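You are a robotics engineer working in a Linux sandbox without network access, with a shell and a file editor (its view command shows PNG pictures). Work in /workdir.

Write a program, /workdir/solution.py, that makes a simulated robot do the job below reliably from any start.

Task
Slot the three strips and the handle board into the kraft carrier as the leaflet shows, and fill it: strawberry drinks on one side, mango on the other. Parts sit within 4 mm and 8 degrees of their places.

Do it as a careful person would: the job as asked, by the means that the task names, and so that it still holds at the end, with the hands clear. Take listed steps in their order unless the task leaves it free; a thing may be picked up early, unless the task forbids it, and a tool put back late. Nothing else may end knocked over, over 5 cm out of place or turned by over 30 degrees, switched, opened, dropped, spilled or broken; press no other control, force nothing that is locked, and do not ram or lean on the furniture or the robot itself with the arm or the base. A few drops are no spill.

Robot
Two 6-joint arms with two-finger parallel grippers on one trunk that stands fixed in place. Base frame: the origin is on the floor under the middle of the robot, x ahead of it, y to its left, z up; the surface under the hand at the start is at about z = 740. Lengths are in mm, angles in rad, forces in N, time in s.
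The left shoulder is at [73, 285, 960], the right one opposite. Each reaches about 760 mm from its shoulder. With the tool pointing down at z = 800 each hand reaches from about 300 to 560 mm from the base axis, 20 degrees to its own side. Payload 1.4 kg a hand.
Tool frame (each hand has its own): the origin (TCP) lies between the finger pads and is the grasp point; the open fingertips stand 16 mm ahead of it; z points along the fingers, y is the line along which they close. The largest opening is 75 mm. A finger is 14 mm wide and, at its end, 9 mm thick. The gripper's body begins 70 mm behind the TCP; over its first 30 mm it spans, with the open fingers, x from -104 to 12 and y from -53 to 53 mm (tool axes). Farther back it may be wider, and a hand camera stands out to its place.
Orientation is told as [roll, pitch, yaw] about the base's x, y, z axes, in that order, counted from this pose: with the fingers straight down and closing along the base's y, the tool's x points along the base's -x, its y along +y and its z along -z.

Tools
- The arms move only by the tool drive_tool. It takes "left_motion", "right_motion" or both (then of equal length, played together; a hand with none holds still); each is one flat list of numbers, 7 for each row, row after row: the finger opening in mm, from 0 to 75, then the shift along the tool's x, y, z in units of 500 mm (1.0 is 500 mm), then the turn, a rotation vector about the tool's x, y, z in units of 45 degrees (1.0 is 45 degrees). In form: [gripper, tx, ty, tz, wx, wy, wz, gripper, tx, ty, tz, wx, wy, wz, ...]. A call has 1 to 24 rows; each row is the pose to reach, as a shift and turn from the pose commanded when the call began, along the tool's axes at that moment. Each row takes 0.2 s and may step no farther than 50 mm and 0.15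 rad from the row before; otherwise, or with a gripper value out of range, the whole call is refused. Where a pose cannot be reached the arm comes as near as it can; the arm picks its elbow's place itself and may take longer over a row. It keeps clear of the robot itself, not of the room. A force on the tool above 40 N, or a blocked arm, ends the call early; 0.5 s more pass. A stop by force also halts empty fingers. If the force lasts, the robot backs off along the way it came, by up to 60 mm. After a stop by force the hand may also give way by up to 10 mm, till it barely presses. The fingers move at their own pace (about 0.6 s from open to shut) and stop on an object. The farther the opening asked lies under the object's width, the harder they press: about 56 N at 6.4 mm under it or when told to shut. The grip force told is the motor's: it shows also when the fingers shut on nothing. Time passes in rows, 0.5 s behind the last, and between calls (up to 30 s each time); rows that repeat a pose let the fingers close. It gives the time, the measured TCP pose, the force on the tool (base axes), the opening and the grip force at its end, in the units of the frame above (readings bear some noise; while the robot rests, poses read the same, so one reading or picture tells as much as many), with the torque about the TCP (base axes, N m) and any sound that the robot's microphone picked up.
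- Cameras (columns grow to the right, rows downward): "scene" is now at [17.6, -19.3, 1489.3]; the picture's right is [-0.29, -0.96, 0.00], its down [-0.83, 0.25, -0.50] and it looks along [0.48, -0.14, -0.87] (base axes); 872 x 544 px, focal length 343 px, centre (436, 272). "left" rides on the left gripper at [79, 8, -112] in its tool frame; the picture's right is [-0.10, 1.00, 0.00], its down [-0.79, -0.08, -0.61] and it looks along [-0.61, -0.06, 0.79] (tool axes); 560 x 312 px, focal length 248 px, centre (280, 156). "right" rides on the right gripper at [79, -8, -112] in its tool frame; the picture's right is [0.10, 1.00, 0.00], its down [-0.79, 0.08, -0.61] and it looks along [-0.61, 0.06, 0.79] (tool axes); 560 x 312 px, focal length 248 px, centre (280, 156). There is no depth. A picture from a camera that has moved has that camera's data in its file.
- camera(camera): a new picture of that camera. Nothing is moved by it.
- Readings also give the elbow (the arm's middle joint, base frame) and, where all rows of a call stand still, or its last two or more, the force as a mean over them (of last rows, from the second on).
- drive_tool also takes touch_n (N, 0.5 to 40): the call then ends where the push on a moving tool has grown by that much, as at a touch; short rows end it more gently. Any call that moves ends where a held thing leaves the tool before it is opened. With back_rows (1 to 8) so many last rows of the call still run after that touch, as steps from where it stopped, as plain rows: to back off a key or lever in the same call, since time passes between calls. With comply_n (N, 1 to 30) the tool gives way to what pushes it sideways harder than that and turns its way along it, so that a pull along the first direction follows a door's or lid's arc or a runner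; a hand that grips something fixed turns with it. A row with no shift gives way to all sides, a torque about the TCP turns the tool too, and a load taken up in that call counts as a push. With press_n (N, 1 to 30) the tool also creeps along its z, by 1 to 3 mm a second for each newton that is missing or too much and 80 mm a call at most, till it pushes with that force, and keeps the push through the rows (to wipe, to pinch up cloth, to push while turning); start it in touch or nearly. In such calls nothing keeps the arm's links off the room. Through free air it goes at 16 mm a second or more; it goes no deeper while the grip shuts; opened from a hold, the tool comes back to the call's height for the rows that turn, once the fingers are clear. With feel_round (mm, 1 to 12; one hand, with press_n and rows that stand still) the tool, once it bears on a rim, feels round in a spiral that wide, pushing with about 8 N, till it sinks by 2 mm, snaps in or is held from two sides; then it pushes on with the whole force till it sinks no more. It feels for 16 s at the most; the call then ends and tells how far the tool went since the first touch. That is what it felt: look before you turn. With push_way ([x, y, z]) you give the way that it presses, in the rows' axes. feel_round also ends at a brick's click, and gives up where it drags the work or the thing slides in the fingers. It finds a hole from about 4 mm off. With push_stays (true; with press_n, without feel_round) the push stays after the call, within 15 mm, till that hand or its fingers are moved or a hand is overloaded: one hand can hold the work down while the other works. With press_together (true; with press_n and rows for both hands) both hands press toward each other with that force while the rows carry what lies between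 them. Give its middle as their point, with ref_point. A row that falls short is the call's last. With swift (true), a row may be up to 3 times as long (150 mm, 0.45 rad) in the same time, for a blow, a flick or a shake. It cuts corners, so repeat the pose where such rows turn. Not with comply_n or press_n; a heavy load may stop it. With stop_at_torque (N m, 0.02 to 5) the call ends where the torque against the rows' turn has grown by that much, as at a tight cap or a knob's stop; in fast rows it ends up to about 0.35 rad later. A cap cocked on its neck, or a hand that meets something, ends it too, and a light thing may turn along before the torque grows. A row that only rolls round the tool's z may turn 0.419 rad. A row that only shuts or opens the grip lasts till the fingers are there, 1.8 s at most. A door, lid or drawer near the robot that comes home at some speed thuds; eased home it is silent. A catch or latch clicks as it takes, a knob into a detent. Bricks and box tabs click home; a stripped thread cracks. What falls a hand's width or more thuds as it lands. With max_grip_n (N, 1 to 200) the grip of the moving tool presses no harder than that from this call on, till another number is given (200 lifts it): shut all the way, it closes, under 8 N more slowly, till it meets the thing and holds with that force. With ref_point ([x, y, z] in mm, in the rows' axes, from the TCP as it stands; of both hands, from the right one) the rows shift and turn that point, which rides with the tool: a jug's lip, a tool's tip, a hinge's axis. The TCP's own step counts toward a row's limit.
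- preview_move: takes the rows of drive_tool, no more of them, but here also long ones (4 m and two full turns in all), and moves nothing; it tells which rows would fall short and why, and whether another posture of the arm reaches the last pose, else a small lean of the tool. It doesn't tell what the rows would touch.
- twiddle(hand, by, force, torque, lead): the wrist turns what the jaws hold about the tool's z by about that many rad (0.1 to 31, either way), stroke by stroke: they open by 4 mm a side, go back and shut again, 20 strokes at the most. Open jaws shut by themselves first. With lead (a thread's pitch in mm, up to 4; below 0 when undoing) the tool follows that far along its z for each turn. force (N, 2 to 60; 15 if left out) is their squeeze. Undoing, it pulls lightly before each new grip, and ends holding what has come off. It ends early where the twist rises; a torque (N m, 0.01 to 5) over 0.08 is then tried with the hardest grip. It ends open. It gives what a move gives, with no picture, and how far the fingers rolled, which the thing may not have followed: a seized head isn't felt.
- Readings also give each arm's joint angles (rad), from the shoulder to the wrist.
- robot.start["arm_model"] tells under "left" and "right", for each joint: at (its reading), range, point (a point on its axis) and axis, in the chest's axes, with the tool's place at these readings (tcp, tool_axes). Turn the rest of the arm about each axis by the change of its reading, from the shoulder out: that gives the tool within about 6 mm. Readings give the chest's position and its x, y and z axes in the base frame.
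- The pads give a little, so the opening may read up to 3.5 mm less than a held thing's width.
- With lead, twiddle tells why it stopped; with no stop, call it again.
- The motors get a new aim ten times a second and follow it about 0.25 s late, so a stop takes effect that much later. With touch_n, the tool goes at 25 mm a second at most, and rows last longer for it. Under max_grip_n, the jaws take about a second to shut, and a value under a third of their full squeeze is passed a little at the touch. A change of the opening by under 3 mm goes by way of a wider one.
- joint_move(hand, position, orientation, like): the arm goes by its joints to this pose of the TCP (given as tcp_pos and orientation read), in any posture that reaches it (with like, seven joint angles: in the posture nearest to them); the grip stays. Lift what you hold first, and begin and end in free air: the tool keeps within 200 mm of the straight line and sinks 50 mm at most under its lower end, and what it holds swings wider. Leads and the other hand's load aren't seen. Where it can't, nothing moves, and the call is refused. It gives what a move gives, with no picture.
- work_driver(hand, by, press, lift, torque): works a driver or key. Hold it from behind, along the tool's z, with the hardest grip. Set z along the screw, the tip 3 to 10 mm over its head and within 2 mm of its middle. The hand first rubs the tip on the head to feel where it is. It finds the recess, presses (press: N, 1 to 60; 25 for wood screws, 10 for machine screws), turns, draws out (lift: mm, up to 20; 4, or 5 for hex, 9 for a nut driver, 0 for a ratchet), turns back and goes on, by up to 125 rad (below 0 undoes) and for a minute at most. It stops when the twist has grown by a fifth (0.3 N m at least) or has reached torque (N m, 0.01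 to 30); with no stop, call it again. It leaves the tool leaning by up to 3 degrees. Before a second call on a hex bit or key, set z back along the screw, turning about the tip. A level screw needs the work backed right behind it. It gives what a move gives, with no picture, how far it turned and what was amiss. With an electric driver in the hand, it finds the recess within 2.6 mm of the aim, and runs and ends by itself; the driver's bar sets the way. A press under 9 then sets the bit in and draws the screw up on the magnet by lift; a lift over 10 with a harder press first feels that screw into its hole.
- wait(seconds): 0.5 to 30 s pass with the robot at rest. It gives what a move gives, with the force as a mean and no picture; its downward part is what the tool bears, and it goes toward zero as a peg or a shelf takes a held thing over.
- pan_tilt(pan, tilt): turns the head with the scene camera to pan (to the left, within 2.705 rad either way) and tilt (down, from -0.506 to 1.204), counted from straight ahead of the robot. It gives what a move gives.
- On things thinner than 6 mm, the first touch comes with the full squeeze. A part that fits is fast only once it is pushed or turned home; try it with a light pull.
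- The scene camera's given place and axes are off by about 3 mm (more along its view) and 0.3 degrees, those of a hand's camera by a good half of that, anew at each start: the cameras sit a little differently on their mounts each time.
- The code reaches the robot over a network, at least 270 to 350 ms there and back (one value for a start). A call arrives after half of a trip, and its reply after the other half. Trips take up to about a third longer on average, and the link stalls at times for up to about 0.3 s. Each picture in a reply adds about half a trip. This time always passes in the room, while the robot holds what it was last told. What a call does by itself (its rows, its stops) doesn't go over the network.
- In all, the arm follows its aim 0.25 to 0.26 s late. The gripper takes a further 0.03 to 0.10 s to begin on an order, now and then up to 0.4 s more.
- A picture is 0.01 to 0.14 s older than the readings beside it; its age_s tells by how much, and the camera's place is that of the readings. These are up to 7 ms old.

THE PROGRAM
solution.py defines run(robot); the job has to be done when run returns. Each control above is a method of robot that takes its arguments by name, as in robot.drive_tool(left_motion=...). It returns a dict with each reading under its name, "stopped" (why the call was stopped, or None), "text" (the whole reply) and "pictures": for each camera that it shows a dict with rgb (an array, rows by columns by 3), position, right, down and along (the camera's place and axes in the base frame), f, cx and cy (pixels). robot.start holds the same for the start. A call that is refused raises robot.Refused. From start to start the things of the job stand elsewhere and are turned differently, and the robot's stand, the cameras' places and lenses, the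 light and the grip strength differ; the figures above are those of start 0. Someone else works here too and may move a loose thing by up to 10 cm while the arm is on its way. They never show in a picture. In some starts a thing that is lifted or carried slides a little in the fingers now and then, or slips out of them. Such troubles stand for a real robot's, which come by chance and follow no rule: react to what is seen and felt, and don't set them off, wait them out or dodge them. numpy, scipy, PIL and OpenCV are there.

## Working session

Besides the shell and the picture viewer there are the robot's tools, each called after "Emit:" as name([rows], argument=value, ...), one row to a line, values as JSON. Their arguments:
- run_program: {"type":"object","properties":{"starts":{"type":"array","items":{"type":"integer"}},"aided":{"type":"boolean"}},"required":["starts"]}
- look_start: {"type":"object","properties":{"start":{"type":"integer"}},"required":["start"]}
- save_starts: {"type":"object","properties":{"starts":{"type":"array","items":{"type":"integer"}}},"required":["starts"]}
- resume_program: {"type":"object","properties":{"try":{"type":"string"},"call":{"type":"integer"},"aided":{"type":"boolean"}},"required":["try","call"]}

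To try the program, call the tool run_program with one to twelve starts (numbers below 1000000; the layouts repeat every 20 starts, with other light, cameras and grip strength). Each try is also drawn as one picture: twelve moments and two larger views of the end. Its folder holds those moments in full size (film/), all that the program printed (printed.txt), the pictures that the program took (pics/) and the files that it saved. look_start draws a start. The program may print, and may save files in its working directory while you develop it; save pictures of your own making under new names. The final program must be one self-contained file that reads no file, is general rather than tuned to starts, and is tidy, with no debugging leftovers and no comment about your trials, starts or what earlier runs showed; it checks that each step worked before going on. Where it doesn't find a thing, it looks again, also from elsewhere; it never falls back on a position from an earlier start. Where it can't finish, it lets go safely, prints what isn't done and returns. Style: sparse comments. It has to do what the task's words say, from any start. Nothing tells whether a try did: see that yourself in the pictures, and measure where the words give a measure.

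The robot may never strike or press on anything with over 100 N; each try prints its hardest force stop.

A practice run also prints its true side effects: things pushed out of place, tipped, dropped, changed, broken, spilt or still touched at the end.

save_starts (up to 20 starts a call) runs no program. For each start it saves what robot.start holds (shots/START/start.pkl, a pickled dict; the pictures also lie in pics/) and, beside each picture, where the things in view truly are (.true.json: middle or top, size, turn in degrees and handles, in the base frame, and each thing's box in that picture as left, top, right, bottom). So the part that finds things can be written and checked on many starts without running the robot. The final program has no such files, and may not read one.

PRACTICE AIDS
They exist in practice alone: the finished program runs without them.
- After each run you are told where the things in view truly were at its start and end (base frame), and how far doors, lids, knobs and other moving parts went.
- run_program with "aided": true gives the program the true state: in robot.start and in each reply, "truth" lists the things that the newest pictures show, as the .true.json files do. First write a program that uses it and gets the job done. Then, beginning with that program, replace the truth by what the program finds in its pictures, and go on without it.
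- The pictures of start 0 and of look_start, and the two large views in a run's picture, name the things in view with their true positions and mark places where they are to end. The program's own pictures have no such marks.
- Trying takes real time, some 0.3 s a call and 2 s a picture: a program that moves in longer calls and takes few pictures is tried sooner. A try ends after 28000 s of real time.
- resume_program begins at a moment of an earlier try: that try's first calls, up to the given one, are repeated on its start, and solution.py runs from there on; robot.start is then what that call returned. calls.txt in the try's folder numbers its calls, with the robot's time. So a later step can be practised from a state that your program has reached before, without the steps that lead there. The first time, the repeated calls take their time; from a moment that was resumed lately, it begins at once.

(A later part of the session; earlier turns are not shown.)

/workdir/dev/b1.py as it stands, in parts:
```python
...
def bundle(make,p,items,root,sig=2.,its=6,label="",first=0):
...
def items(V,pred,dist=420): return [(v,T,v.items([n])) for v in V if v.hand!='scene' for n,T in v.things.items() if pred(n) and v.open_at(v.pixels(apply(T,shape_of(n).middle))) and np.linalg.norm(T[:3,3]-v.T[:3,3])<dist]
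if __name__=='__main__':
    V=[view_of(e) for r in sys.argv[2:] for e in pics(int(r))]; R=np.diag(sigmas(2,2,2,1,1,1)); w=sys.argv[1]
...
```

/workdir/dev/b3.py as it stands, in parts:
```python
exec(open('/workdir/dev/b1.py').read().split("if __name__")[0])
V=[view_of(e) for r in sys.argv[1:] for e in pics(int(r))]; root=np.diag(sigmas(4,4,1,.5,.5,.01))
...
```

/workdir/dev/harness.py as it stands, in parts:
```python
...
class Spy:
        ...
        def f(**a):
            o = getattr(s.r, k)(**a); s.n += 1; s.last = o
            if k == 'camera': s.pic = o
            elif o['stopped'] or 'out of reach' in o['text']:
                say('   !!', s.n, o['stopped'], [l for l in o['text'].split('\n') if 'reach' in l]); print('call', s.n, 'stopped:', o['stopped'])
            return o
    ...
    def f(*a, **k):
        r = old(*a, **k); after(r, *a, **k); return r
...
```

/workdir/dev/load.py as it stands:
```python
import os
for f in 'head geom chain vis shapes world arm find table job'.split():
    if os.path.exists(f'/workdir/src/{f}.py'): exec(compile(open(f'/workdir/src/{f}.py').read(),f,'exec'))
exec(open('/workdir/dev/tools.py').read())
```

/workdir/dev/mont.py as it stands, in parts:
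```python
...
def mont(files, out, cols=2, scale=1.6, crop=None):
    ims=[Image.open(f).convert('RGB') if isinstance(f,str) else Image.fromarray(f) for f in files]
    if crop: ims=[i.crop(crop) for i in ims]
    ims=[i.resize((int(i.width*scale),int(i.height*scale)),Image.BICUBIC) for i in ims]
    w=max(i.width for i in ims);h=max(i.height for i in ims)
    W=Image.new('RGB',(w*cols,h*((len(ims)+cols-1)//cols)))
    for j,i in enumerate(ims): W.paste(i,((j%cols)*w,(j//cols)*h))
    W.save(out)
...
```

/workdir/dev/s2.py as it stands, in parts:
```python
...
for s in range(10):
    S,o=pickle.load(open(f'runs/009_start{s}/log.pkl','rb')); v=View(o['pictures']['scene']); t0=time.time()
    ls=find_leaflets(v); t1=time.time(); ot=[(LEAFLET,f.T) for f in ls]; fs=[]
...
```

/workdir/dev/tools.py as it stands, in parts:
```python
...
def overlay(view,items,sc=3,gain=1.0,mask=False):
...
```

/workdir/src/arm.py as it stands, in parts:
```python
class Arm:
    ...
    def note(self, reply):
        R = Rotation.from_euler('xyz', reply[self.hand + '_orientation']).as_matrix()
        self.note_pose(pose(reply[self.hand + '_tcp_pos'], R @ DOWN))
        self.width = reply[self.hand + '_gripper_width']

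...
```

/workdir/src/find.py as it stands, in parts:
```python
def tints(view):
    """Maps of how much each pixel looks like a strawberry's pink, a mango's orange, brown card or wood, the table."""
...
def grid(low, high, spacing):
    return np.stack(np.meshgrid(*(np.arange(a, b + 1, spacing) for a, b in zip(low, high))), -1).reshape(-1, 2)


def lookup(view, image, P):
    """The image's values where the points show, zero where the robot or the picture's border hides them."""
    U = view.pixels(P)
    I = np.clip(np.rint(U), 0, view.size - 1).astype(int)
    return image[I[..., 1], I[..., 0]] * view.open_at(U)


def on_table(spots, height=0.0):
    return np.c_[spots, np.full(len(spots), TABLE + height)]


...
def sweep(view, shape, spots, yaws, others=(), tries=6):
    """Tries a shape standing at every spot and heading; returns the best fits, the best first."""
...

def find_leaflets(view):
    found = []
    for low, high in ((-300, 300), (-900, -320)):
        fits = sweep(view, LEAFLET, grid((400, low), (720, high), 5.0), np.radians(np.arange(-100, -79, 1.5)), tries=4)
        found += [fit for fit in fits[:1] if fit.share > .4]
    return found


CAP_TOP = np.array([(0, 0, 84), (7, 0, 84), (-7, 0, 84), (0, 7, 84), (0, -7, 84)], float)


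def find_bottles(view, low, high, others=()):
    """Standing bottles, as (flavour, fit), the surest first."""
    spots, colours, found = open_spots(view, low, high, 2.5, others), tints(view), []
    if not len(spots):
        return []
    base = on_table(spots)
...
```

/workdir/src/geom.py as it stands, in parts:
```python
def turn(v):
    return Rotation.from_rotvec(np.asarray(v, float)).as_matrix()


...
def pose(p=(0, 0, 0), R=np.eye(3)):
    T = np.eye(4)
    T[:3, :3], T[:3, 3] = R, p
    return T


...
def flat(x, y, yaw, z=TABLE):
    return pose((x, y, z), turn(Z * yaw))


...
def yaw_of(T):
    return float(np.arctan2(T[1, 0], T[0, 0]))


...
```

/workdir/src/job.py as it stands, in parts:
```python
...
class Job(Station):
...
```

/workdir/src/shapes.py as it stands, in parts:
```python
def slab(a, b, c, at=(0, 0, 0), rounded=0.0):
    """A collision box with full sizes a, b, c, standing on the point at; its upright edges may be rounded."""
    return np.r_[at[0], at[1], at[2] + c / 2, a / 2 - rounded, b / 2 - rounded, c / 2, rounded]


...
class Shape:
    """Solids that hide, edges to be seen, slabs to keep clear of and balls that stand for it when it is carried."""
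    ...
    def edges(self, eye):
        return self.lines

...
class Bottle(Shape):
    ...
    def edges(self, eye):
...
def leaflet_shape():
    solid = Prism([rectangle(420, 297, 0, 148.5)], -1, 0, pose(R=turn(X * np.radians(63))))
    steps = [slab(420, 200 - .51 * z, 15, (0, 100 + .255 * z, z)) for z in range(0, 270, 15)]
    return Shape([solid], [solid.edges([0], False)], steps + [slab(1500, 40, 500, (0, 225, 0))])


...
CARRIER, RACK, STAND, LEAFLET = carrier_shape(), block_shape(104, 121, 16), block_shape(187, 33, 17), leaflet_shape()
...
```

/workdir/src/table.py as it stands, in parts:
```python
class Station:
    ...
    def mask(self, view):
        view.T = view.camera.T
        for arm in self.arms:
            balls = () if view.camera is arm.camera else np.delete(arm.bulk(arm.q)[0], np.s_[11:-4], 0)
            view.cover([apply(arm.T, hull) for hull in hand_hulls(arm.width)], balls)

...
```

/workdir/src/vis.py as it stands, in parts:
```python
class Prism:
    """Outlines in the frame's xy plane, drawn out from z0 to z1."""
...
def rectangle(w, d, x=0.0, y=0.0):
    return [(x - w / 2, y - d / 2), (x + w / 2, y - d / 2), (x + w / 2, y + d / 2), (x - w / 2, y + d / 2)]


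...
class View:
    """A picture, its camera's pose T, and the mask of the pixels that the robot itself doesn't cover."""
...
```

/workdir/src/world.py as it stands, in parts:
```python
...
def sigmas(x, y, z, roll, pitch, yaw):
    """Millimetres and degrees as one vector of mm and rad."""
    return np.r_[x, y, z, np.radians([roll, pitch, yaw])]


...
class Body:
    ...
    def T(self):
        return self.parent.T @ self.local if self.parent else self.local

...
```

```bash
cd /workdir; cat > dev/s3.py <<'E'
exec(open('dev/load.py').read())
ims=[]
for s in map(int,sys.argv[1:]):
    S=pickle.load(open(f'shots/{s}/start.pkl','rb')); v=View(S['pictures']['scene'])
    ls=find_leaflets(v); print(s,[(f.T[:2,3],round(np.degrees(yaw_of(f.T))),round(f.share,2)) for f in ls])
    ims.append(overlay(v,[(LEAFLET,f.T) for f in ls],2)[:800,400:1744])
mont(ims,'tmp/a.png',1,1)
E
python dev/s3.py 12 9; grep -h leaflet tmp/all.txt | head -30; grep -A16 "===== 12 " tmp/all.txt;  grep -A16 "===== 9 " tmp/all.txt
```

```text
12 [(array([495.  , -42.74]), -88, np.float64(0.44))]
9 [(array([ 521.05, -534.62]), -89, np.float64(0.49))]
   leaflet [578.0, -7.0, 873.0] [420.0, 193.0, 265.0] -90.0 0
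   leaflet [568.0, 93.0, 873.0] [420.0, 193.0, 265.0] -91.0 0
   leaflet [625.0, -46.0, 873.0] [420.0, 193.0, 265.0] -89.0 0
   leaflet [575.0, 50.0, 873.0] [420.0, 193.0, 265.0] -90.0 0
   leaflet [565.0, -37.0, 873.0] [420.0, 193.0, 265.0] -93.0 0
   leaflet [618.0, 46.0, 873.0] [420.0, 193.0, 265.0] -93.0 0
   leaflet [571.0, -100.0, 873.0] [420.0, 193.0, 265.0] -90.0 0
   leaflet [671.0, 0.0, 873.0] [420.0, 193.0, 265.0] -90.0 0
   leaflet [579.0, -39.0, 873.0] [420.0, 193.0, 265.0] -90.0 0
   leaflet [621.0, -91.0, 873.0] [420.0, 193.0, 265.0] -91.0 0
   leaflet [576.0, -131.0, 873.0] [420.0, 193.0, 265.0] -91.0 0
   leaflet [567.0, -88.0, 873.0] [420.0, 193.0, 265.0] -90.0 0
   leaflet [624.0, 39.0, 873.0] [420.0, 193.0, 265.0] -91.0 0
   leaflet [564.0, -20.0, 873.0] [420.0, 193.0, 265.0] -92.0 0
===== 12 [273.7, 15.7, 968.3] [269.0, -287.2, 1011.5] [-0.192, 1.096] 329.2 247.7 [0.0, -0.2, 960.1]
   kraft drinks carrier [261.0, -89.0, 765.0] [178.0, 91.0, 50.0] -90.0 0
   cross strip [270.0, 85.0, 771.0] [84.0, 3.0, 54.0] -90.0 0
   cross strip [315.0, 85.0, 771.0] [84.0, 3.0, 54.0] -90.0 0
   cross strip [360.0, 85.0, 771.0] [84.0, 3.0, 54.0] -90.0 0
   handle board [437.0, 30.0, 798.0] [170.0, 3.0, 108.0] -90.0 2
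   strawberry drink [255.0, -256.0, 782.0] [38.0, 38.0, 84.0] 36.0 0
   strawberry drink [371.0, -151.0, 782.0] [38.0, 38.0, 84.0] 165.0 0
   strawberry drink [247.0, -355.0, 782.0] [38.0, 38.0, 84.0] -93.0 0
   strawberry drink [434.0, -162.0, 782.0] [38.0, 38.0, 84.0] -80.0 0
   mango drink [408.0, -233.0, 782.0] [38.0, 38.0, 84.0] -121.0 0
   mango drink [560.0, -304.0, 782.0] [38.0, 38.0, 84.0] -102.0 0
   mango drink [322.0, -217.0, 782.0] [38.0, 38.0, 84.0] 171.0 0
   mango drink [346.0, -311.0, 782.0] [38.0, 38.0, 84.0] -147.0 0
   double-sided tape roll [295.0, -475.0, 752.0] [98.0, 98.0, 24.0] -90.0 0
   leaflet [579.0, -39.0, 873.0] [420.0, 193.0, 265.0] -90.0 0
   narrow hub [415.0, -500.0, 793.0] [85.0, 85.0, 56.0] -90.0 0
===== 9 [263.1, 73.4, 1009.8] [305.8, -132.2, 967.1] [-0.208, 1.045] 401.5 247.7 [-0.0, 0.1, 960.0]
   kraft drinks carrier [374.0, 8.0, 765.0] [178.0, 91.0, 50.0] -90.0 0
   cross strip [320.0, 185.0, 771.0] [84.0, 3.0, 54.0] -90.0 0
   cross strip [365.0, 185.0, 771.0] [84.0, 3.0, 54.0] -90.0 0
   cross strip [410.0, 185.0, 771.0] [84.0, 3.0, 54.0] -90.0 0
   handle board [487.0, 130.0, 798.0] [170.0, 3.0, 108.0] -90.0 2
   strawberry drink [283.0, -96.0, 782.0] [38.0, 38.0, 84.0] 142.0 0
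   strawberry drink [444.0, -205.0, 782.0] [38.0, 38.0, 84.0] -109.0 0
   strawberry drink [306.0, -225.0, 782.0] [38.0, 38.0, 84.0] -21.0 0
   strawberry drink [458.0, -310.0, 782.0] [38.0, 38.0, 84.0] -77.0 0
   mango drink [290.0, 23.0, 782.0] [38.0, 38.0, 84.0] -102.0 0
   mango drink [414.0, -139.0, 782.0] [38.0, 38.0, 84.0] -56.0 0
   mango drink [377.0, -252.0, 782.0] [38.0, 38.0, 84.0] -8.0 0
   mango drink [597.0, -237.0, 782.0] [38.0, 38.0, 84.0] 59.0 0
   double-sided tape roll [345.0, -375.0, 752.0] [98.0, 98.0, 24.0] -90.0 0
   narrow hub [465.0, -400.0, 793.0] [85.0, 85.0, 56.0] -90.0 0
   leaflet [618.0, 46.0, 873.0] [420.0, 193.0, 265.0] -93.0 0
```

View /workdir/tmp/a.png

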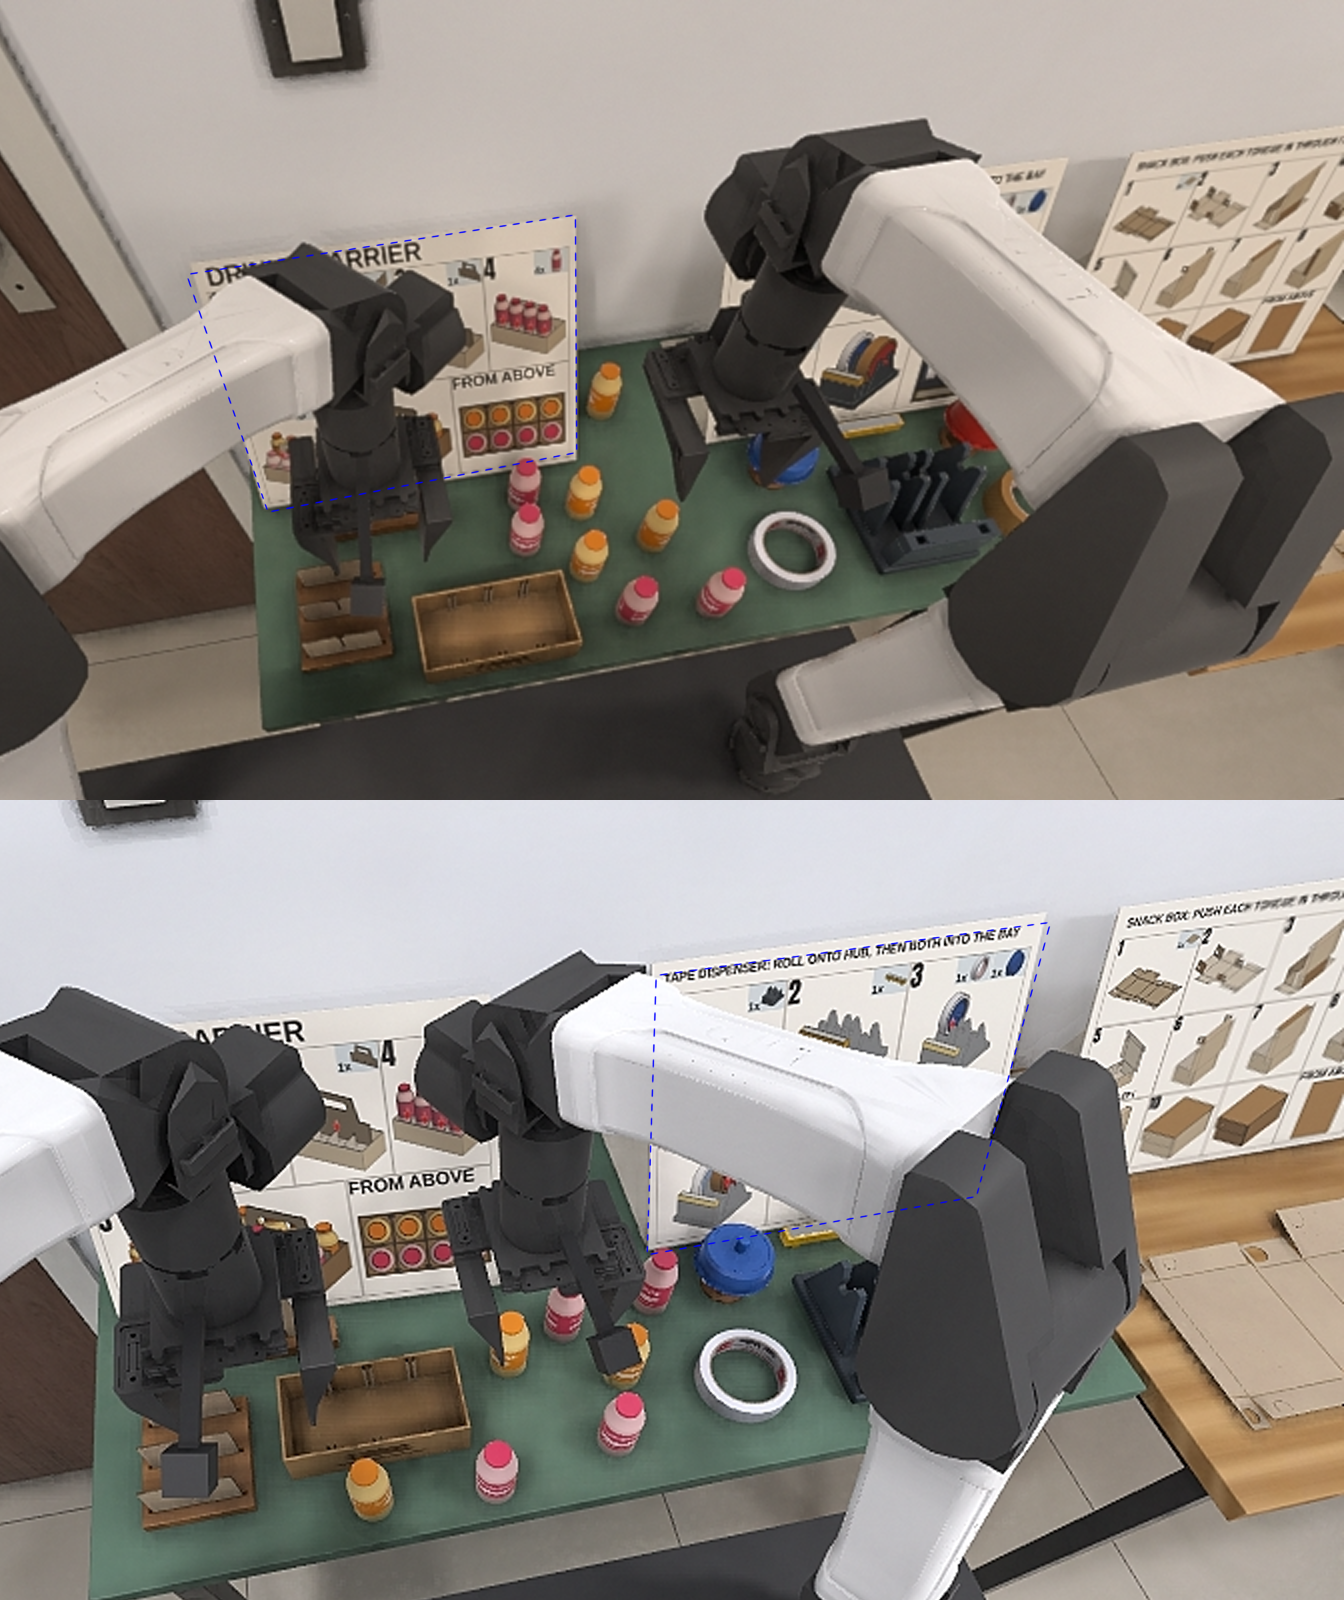

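```bash
cd /workdir; cat > dev/b4.py <<'E'
exec(open('/workdir/dev/b1.py').read().split("if __name__")[0])
def mk(top,H,W):
    L=np.hypot(top,H); solid = Prism([rectangle(W, L, 0, L/2)], -1, 0, pose(R=turn(X * np.arctan2(H,top)))); return Shape([solid],[solid.edges([0],False)])
its=[]
for s in range(10):
    S,o=pickle.load(open(f'runs/009_start{s}/log.pkl','rb')); v=View(o['pictures']['scene'])
    for t in o['truth']:
        if t['name']=='leaflet':
            print(s,t); its.append((v,flat(*t['centre'][:2],np.radians(t['yaw']))@pose((0,-96.5,0)),[]))
sh,P=bundle(mk,dict(top=96.5,H=265,W=420),its,np.diag(sigmas(4,4,4,.4,.4,1)),6)
mont([overlay(v,[(sh,T)],2)[:600,400:1300] for (v,_,_),T in list(zip(its,P))[:4]],'tmp/a.png',2,1)
E
python dev/b4.py
```

```text
 0 share nan top=96.50(6.00) H=265.00(6.00) W=420.00(6.00)
numpy/_core/fromnumeric.py:3860: RuntimeWarning: Mean of empty slice.
  return _methods._mean(a, axis=axis, dtype=dtype,
numpy/_core/_methods.py:144: RuntimeWarning: invalid value encountered in scalar divide
  ret = ret.dtype.type(ret / rcount)
Traceback (most recent call last):
  File "/workdir/dev/b4.py", line 11, in <module>
    mont([overlay(v,[(sh,T)],2)[:600,400:1300] for (v,_,_),T in list(zip(its,P))[:4]],'tmp/a.png',2,1)
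    ~~~~^^^^^^^^^^^^^^^^^^^^^^^^^^^^^^^^^^^^^^^^^^^^^^^^^^^^^^^^^^^^^^^^^^^^^^^^^^^^^^^^^^^^^^^^^^^^^^
  File "/workdir/dev/mont.py", line 7, in mont
    w=max(i.width for i in ims);h=max(i.height for i in ims)
ValueError: max() iterable argument is empty
```

View /workdir/tmp/a.png

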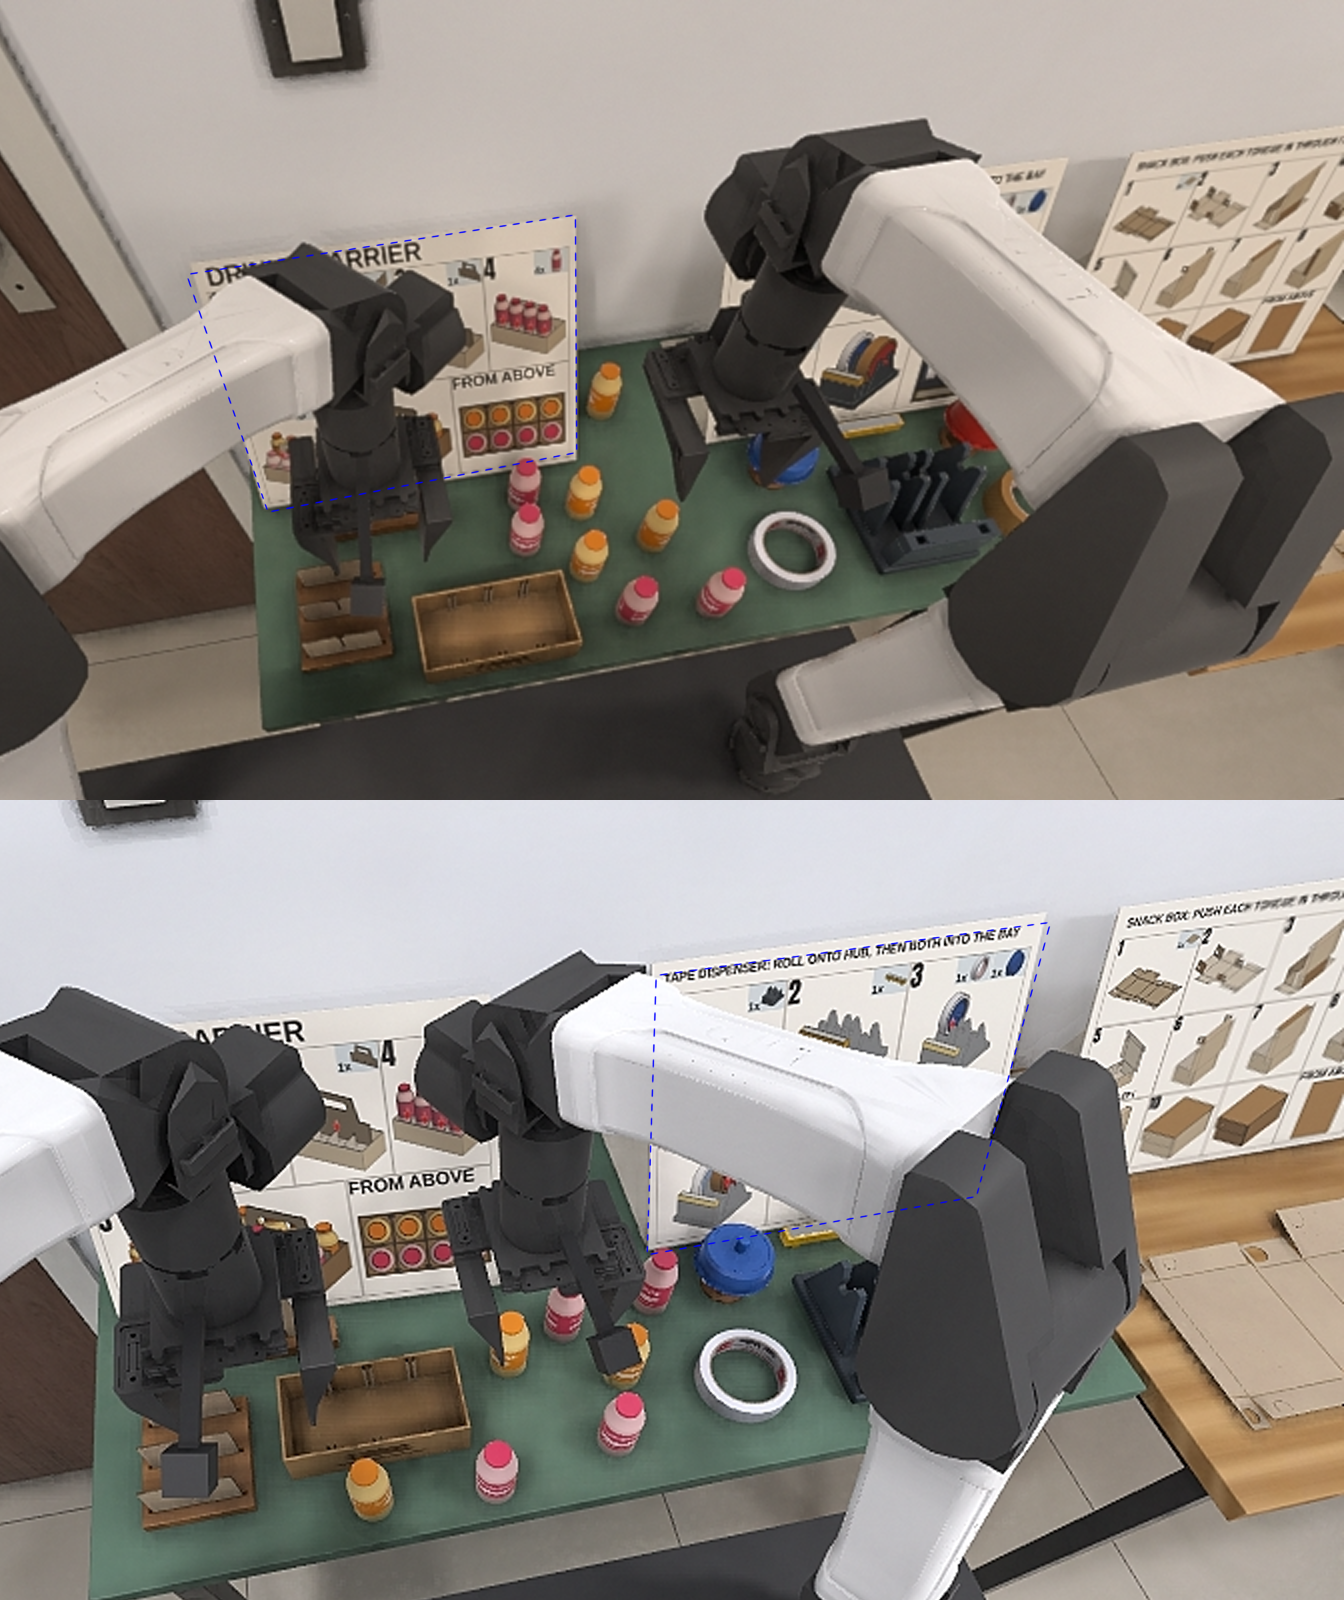

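```bash
cd /workdir; rm tmp/a.png; python - <<'E'
s=open('dev/b4.py').read()
s=s.replace("""    for t in o['truth']:
        if t['name']=='leaflet':
            print(s,t); its.append((v,flat(*t['centre'][:2],np.radians(t['yaw']))@pose((0,-96.5,0)),[]))""","""    for l in open('tmp/all.txt').read().split('===== ')[s+1].split('\\n'):
        if 'leaflet' in l:
            c=eval(l[l.index('['):l.index(']')+1]); its.append((v,flat(*c[:2],np.radians(float(l.split()[-2])))@pose((0,-96.5,0)),[]))""")
open('dev/b4.py','w').write(s)
E
python dev/b4.py
```

```text
 6 share 0.55 top=98.50(2.11) H=262.01(1.76) W=416.69(1.07)
```

View /workdir/tmp/a.png

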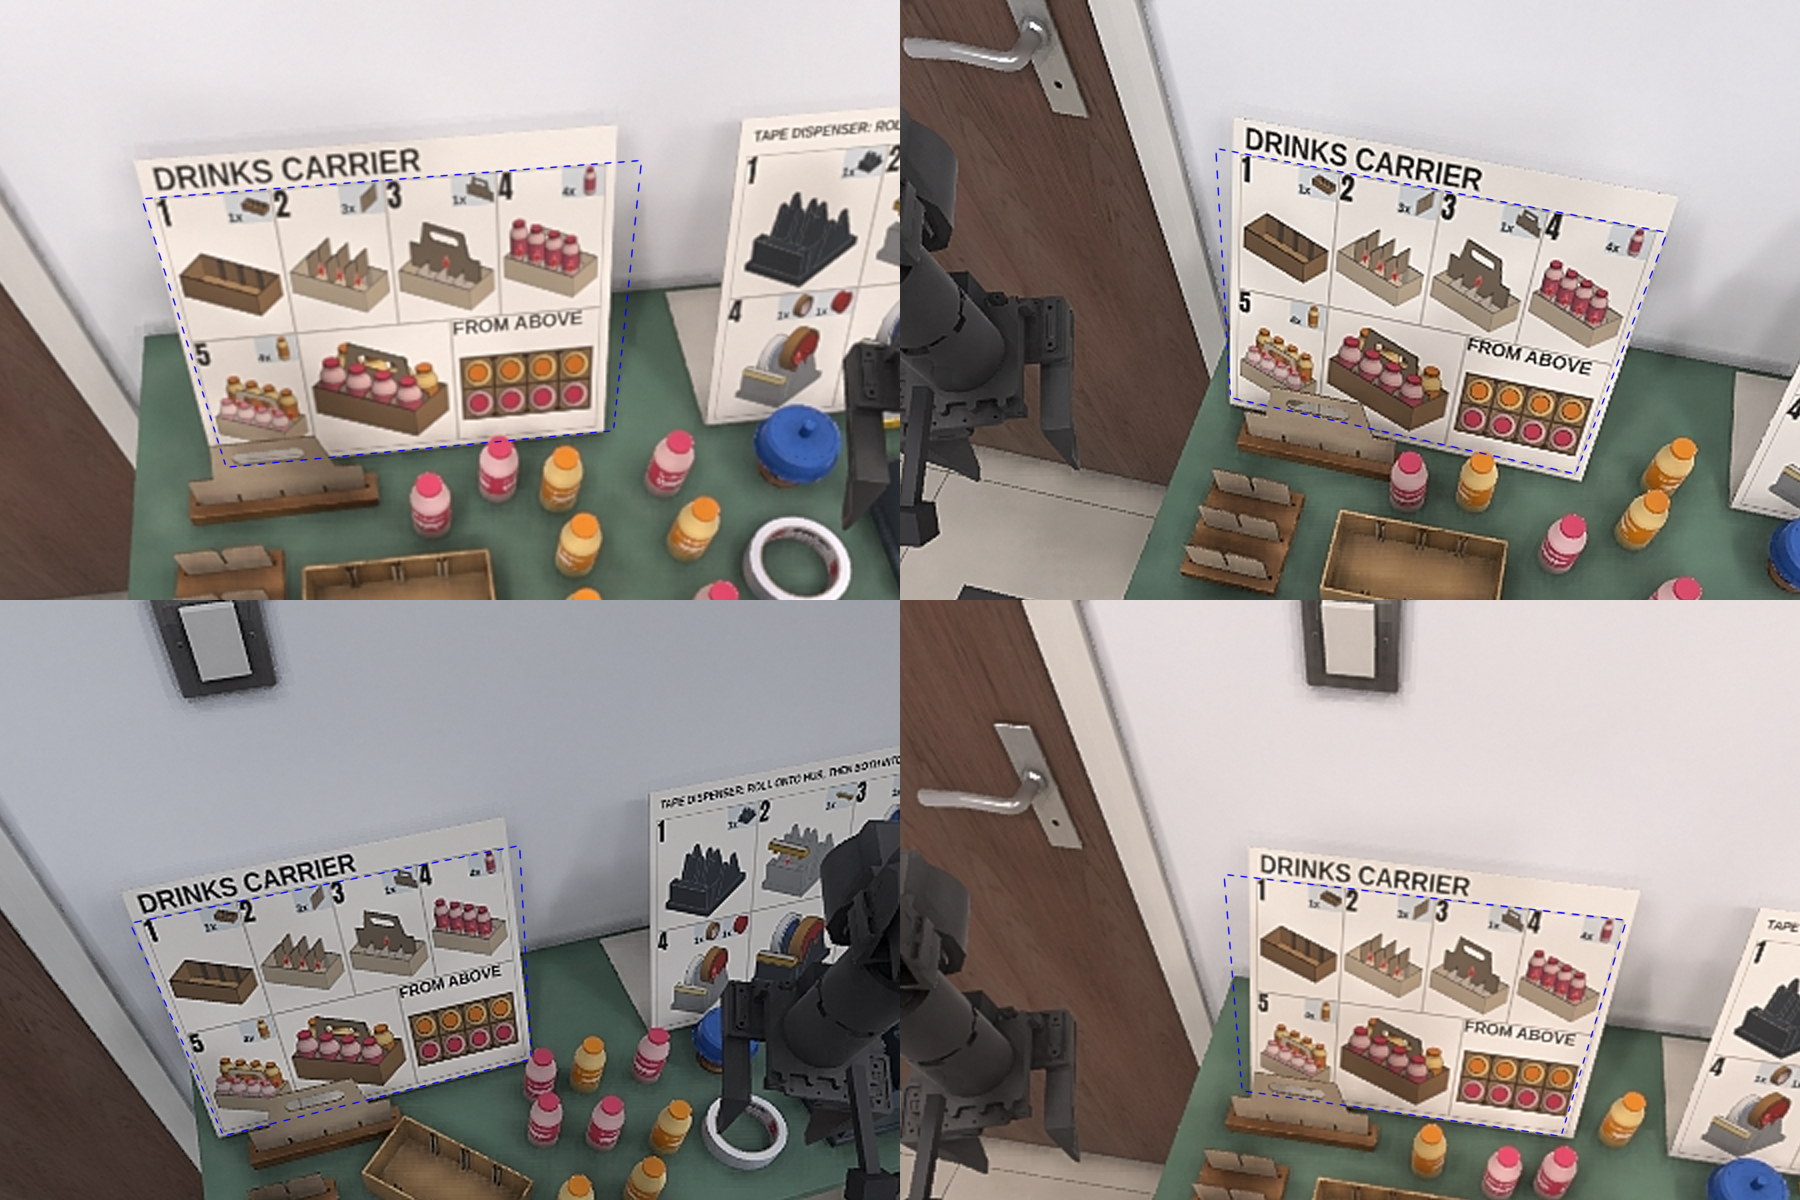

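```bash
cd /workdir; sed -i 's/dict(top=96.5,/dict(top=153,/' dev/b4.py; python dev/b4.py
```

```text
 6 share 0.64 top=152.01(1.66) H=257.35(1.33) W=416.63(0.97)
```

View /workdir/tmp/a.png

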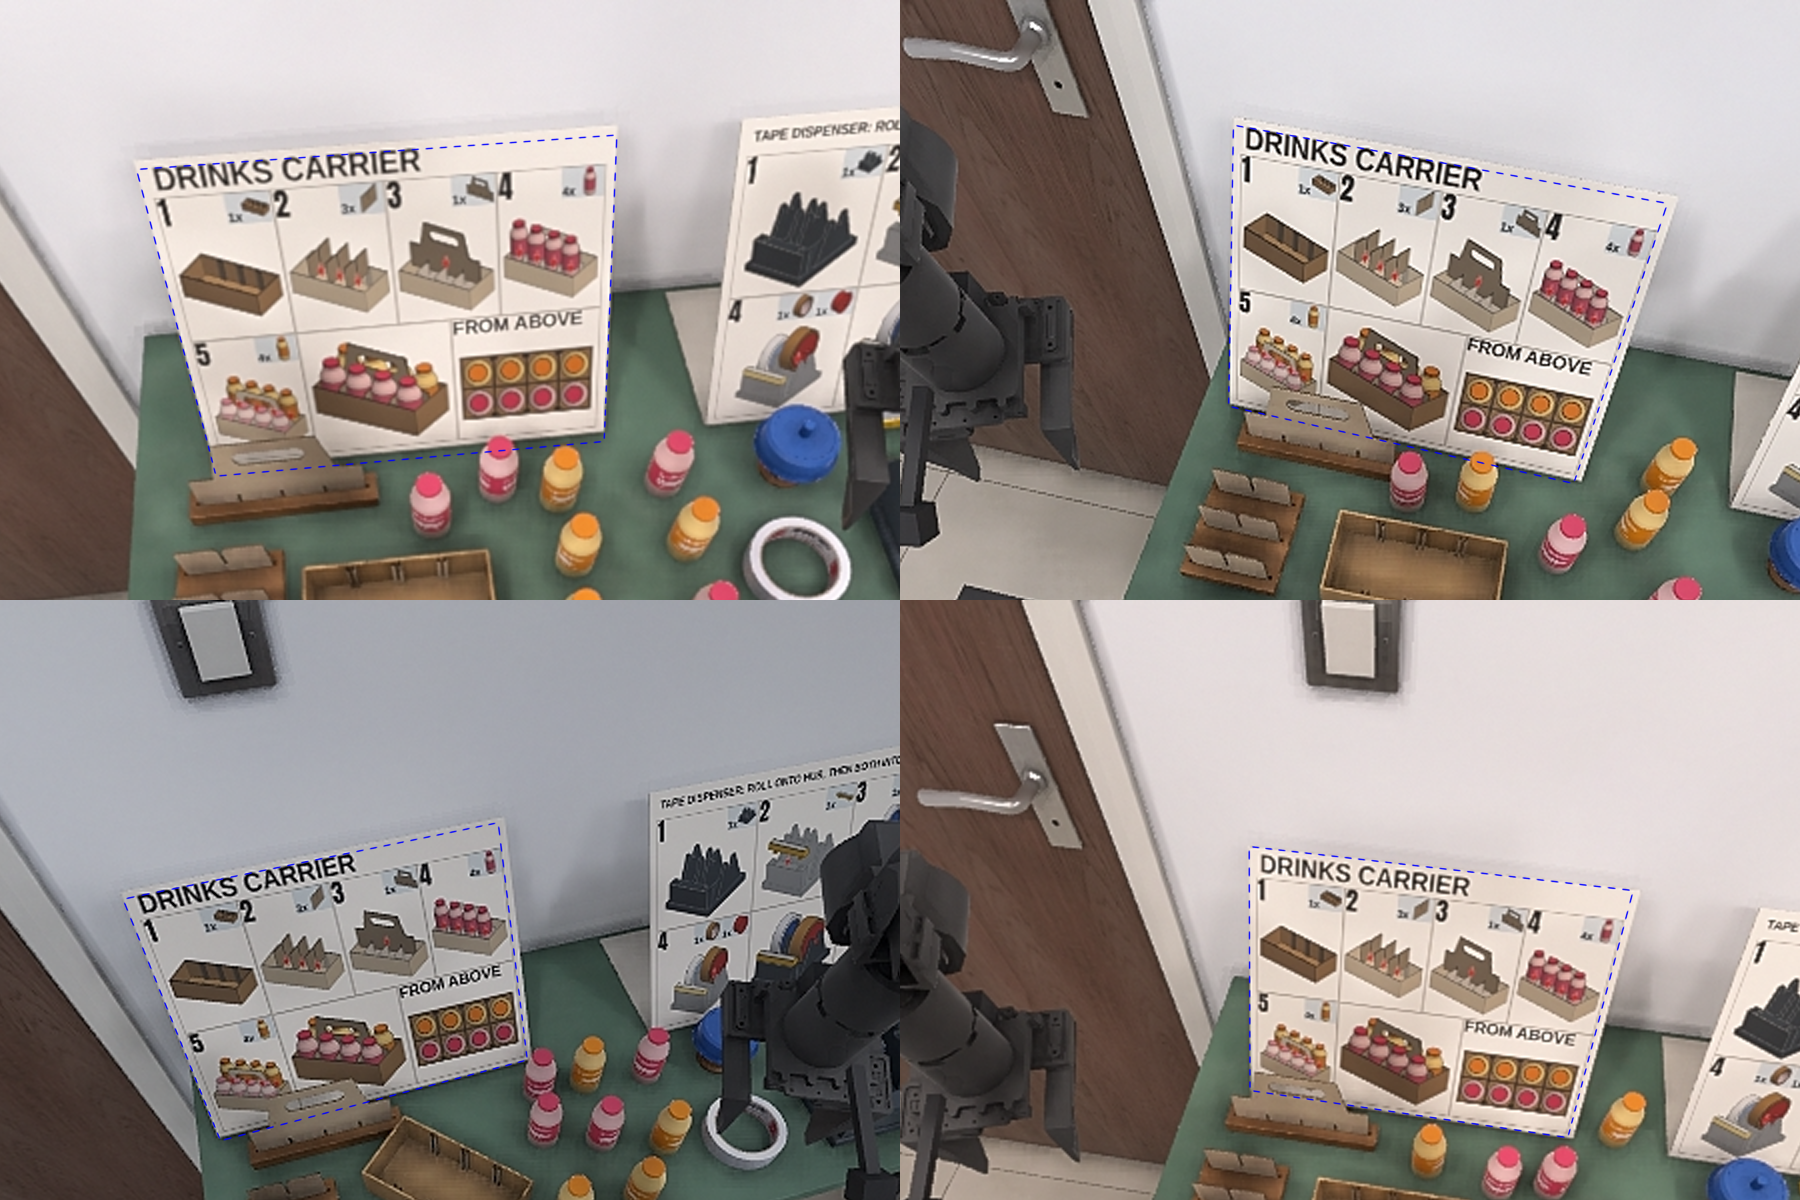

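```bash
cd /workdir; python - <<'E'
s=open('src/shapes.py').read()
s=s.replace("rectangle(420, 297, 0, 148.5)], -1, 0, pose(R=turn(X * np.radians(63))))","rectangle(420, 305, 0, 152.5)], -1, 0, pose(R=turn(X * np.pi / 3)))")
s=s.replace("slab(420, 200 - .51 * z, 15, (0, 100 + .255 * z, z))","slab(420, 200 - .56 * z, 15, (0, 100 + .28 * z, z))")
open('src/shapes.py','w').write(s)
s=open('src/find.py').read()
a=s.index("def find_leaflets"); b=s.index("CAP_TOP =")
s=s[:a]+'''def find_leaflets(view):
    """The job's leaflet, and the next one to its right."""
    yaws, found = np.radians(np.arange(-96, -83, 1.0)), []
    spots = grid((400, -300), (720, 300), 4.0)
    green, along = tints(view)['table'], np.linspace(-200, 200, 15)[:, None] * Y
    for _ in range(2):
        foot = on_table(spots)[:, None] + along
        fits = sweep(view, LEAFLET, spots[lookup(view, green, foot + (22, 0, 25)).mean(1) < .05], yaws, tries=6)
        if not fits or fits[0].share < .4:
            break
        found.append(fits[0])
        spots = fits[0].T[:2, 3] + grid((-40, -800), (40, -470), 4.0)
    return found


'''+s[b:]
open('src/find.py','w').write(s)
E
cat > dev/s3.py <<'E'
exec(open('dev/load.py').read())
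ims=[]
for s in range(10):
    S,o=pickle.load(open(f'runs/009_start{s}/log.pkl','rb')); S=dict(S,**{k:v for k,v in o.items() if k!='pictures'})
    class R: start=S
    j=Job(R); 
    for a in j.arms: a.note(o)
    v=View(o['pictures']['scene'],j.head); j.mask(v); t0=time.time()
    ls=find_leaflets(v); tr=[l.strip() for l in open('tmp/all.txt').read().split('===== ')[s+1].split('\n') if 'leaflet' in l]
    print(s,[(f.T[:2,3]+(96.5,0),round(np.degrees(yaw_of(f.T))),'%.2f'%f.share,f.count) for f in ls],tr,'%.1f'%(time.time()-t0))
    ims.append(overlay(v,[(LEAFLET,f.T) for f in ls],1,mask=True)[:330,200:])
mont(ims,'tmp/a.png',3,1)
E
python dev/s3.py
```

```text
Traceback (most recent call last):
  File "/workdir/dev/s3.py", line 7, in <module>
    for a in j.arms: a.note(o)
                     ~~~~~~^^^
  File "arm", line 69, in note
KeyError: 'left_orientation'
```

```bash
cd /workdir; sed -i 's/for a in j.arms: a.note(o)/for a in j.arms: a.read=a.solve(a.rest)[0][0]/' dev/s3.py; cat dev/e5.py; python dev/s3.py
```

```text
import pickle
def run(robot):
    B=Belief(); A={h:Arm(robot,B,h) for h in('left','right')}; log=[robot.start]
    for a in A.values():
        q=a.solve(hand_pose((235,350*a.side,985),.3*a.side,.1))[0][0]
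        print(a.follow(np.linspace(a.q,q,12)[1:]),a.T[:3,3])
    log.append(robot.camera(camera='scene'))
    pickle.dump(log,open('log.pkl','wb'))
0 [(array([657.62, -55.9 ]), -88, '0.48', 87), (array([ 665.8, -581.9]), -90, '0.69', 52)] [] 4.0
1 [(array([579.71,  -0.33]), -91, '0.65', 108), (array([ 551.3 , -664.31]), -89, '0.44', 60)] ['leaflet [578.0, -7.0, 873.0] [420.0, 193.0, 265.0] -90.0 0'] 1.1
2 [(array([678.01,  96.13]), -90, '0.67', 93), (array([ 651.95, -487.43]), -89, '0.73', 78)] [] 0.9
3 [(array([564.15,  87.62]), -91, '0.72', 101), (array([ 549.12, -492.73]), -90, '0.78', 67)] ['leaflet [568.0, 93.0, 873.0] [420.0, 193.0, 265.0] -91.0 0'] 1.1
4 [(array([616.77, -49.53]), -87, '0.50', 87), (array([ 602.32, -632.35]), -90, '0.85', 46)] ['leaflet [625.0, -46.0, 873.0] [420.0, 193.0, 265.0] -89.0 0'] 1.3
5 [(array([662.77, -87.49]), -87, '0.59', 105), (array([ 663.27, -632.15]), -90, '0.79', 61)] [] 1.0
6 [(array([576.73,  40.2 ]), -90, '0.69', 88), (array([ 556.26, -492.32]), -89, '0.73', 69)] ['leaflet [575.0, 50.0, 873.0] [420.0, 193.0, 265.0] -90.0 0'] 1.2
7 [(array([557.16, -36.4 ]), -91, '0.46', 107), (array([ 550.57, -584.85]), -90, '0.77', 63)] ['leaflet [565.0, -37.0, 873.0] [420.0, 193.0, 265.0] -93.0 0'] 1.1
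8 [(array([681.14, -20.94]), -90, '0.70', 110), (array([ 666.83, -533.65]), -91, '0.68', 74)] [] 0.8
9 [(array([615.59,  54.02]), -93, '0.73', 104), (array([ 597.08, -529.87]), -90, '0.71', 64)] ['leaflet [618.0, 46.0, 873.0] [420.0, 193.0, 265.0] -93.0 0'] 1.1
```

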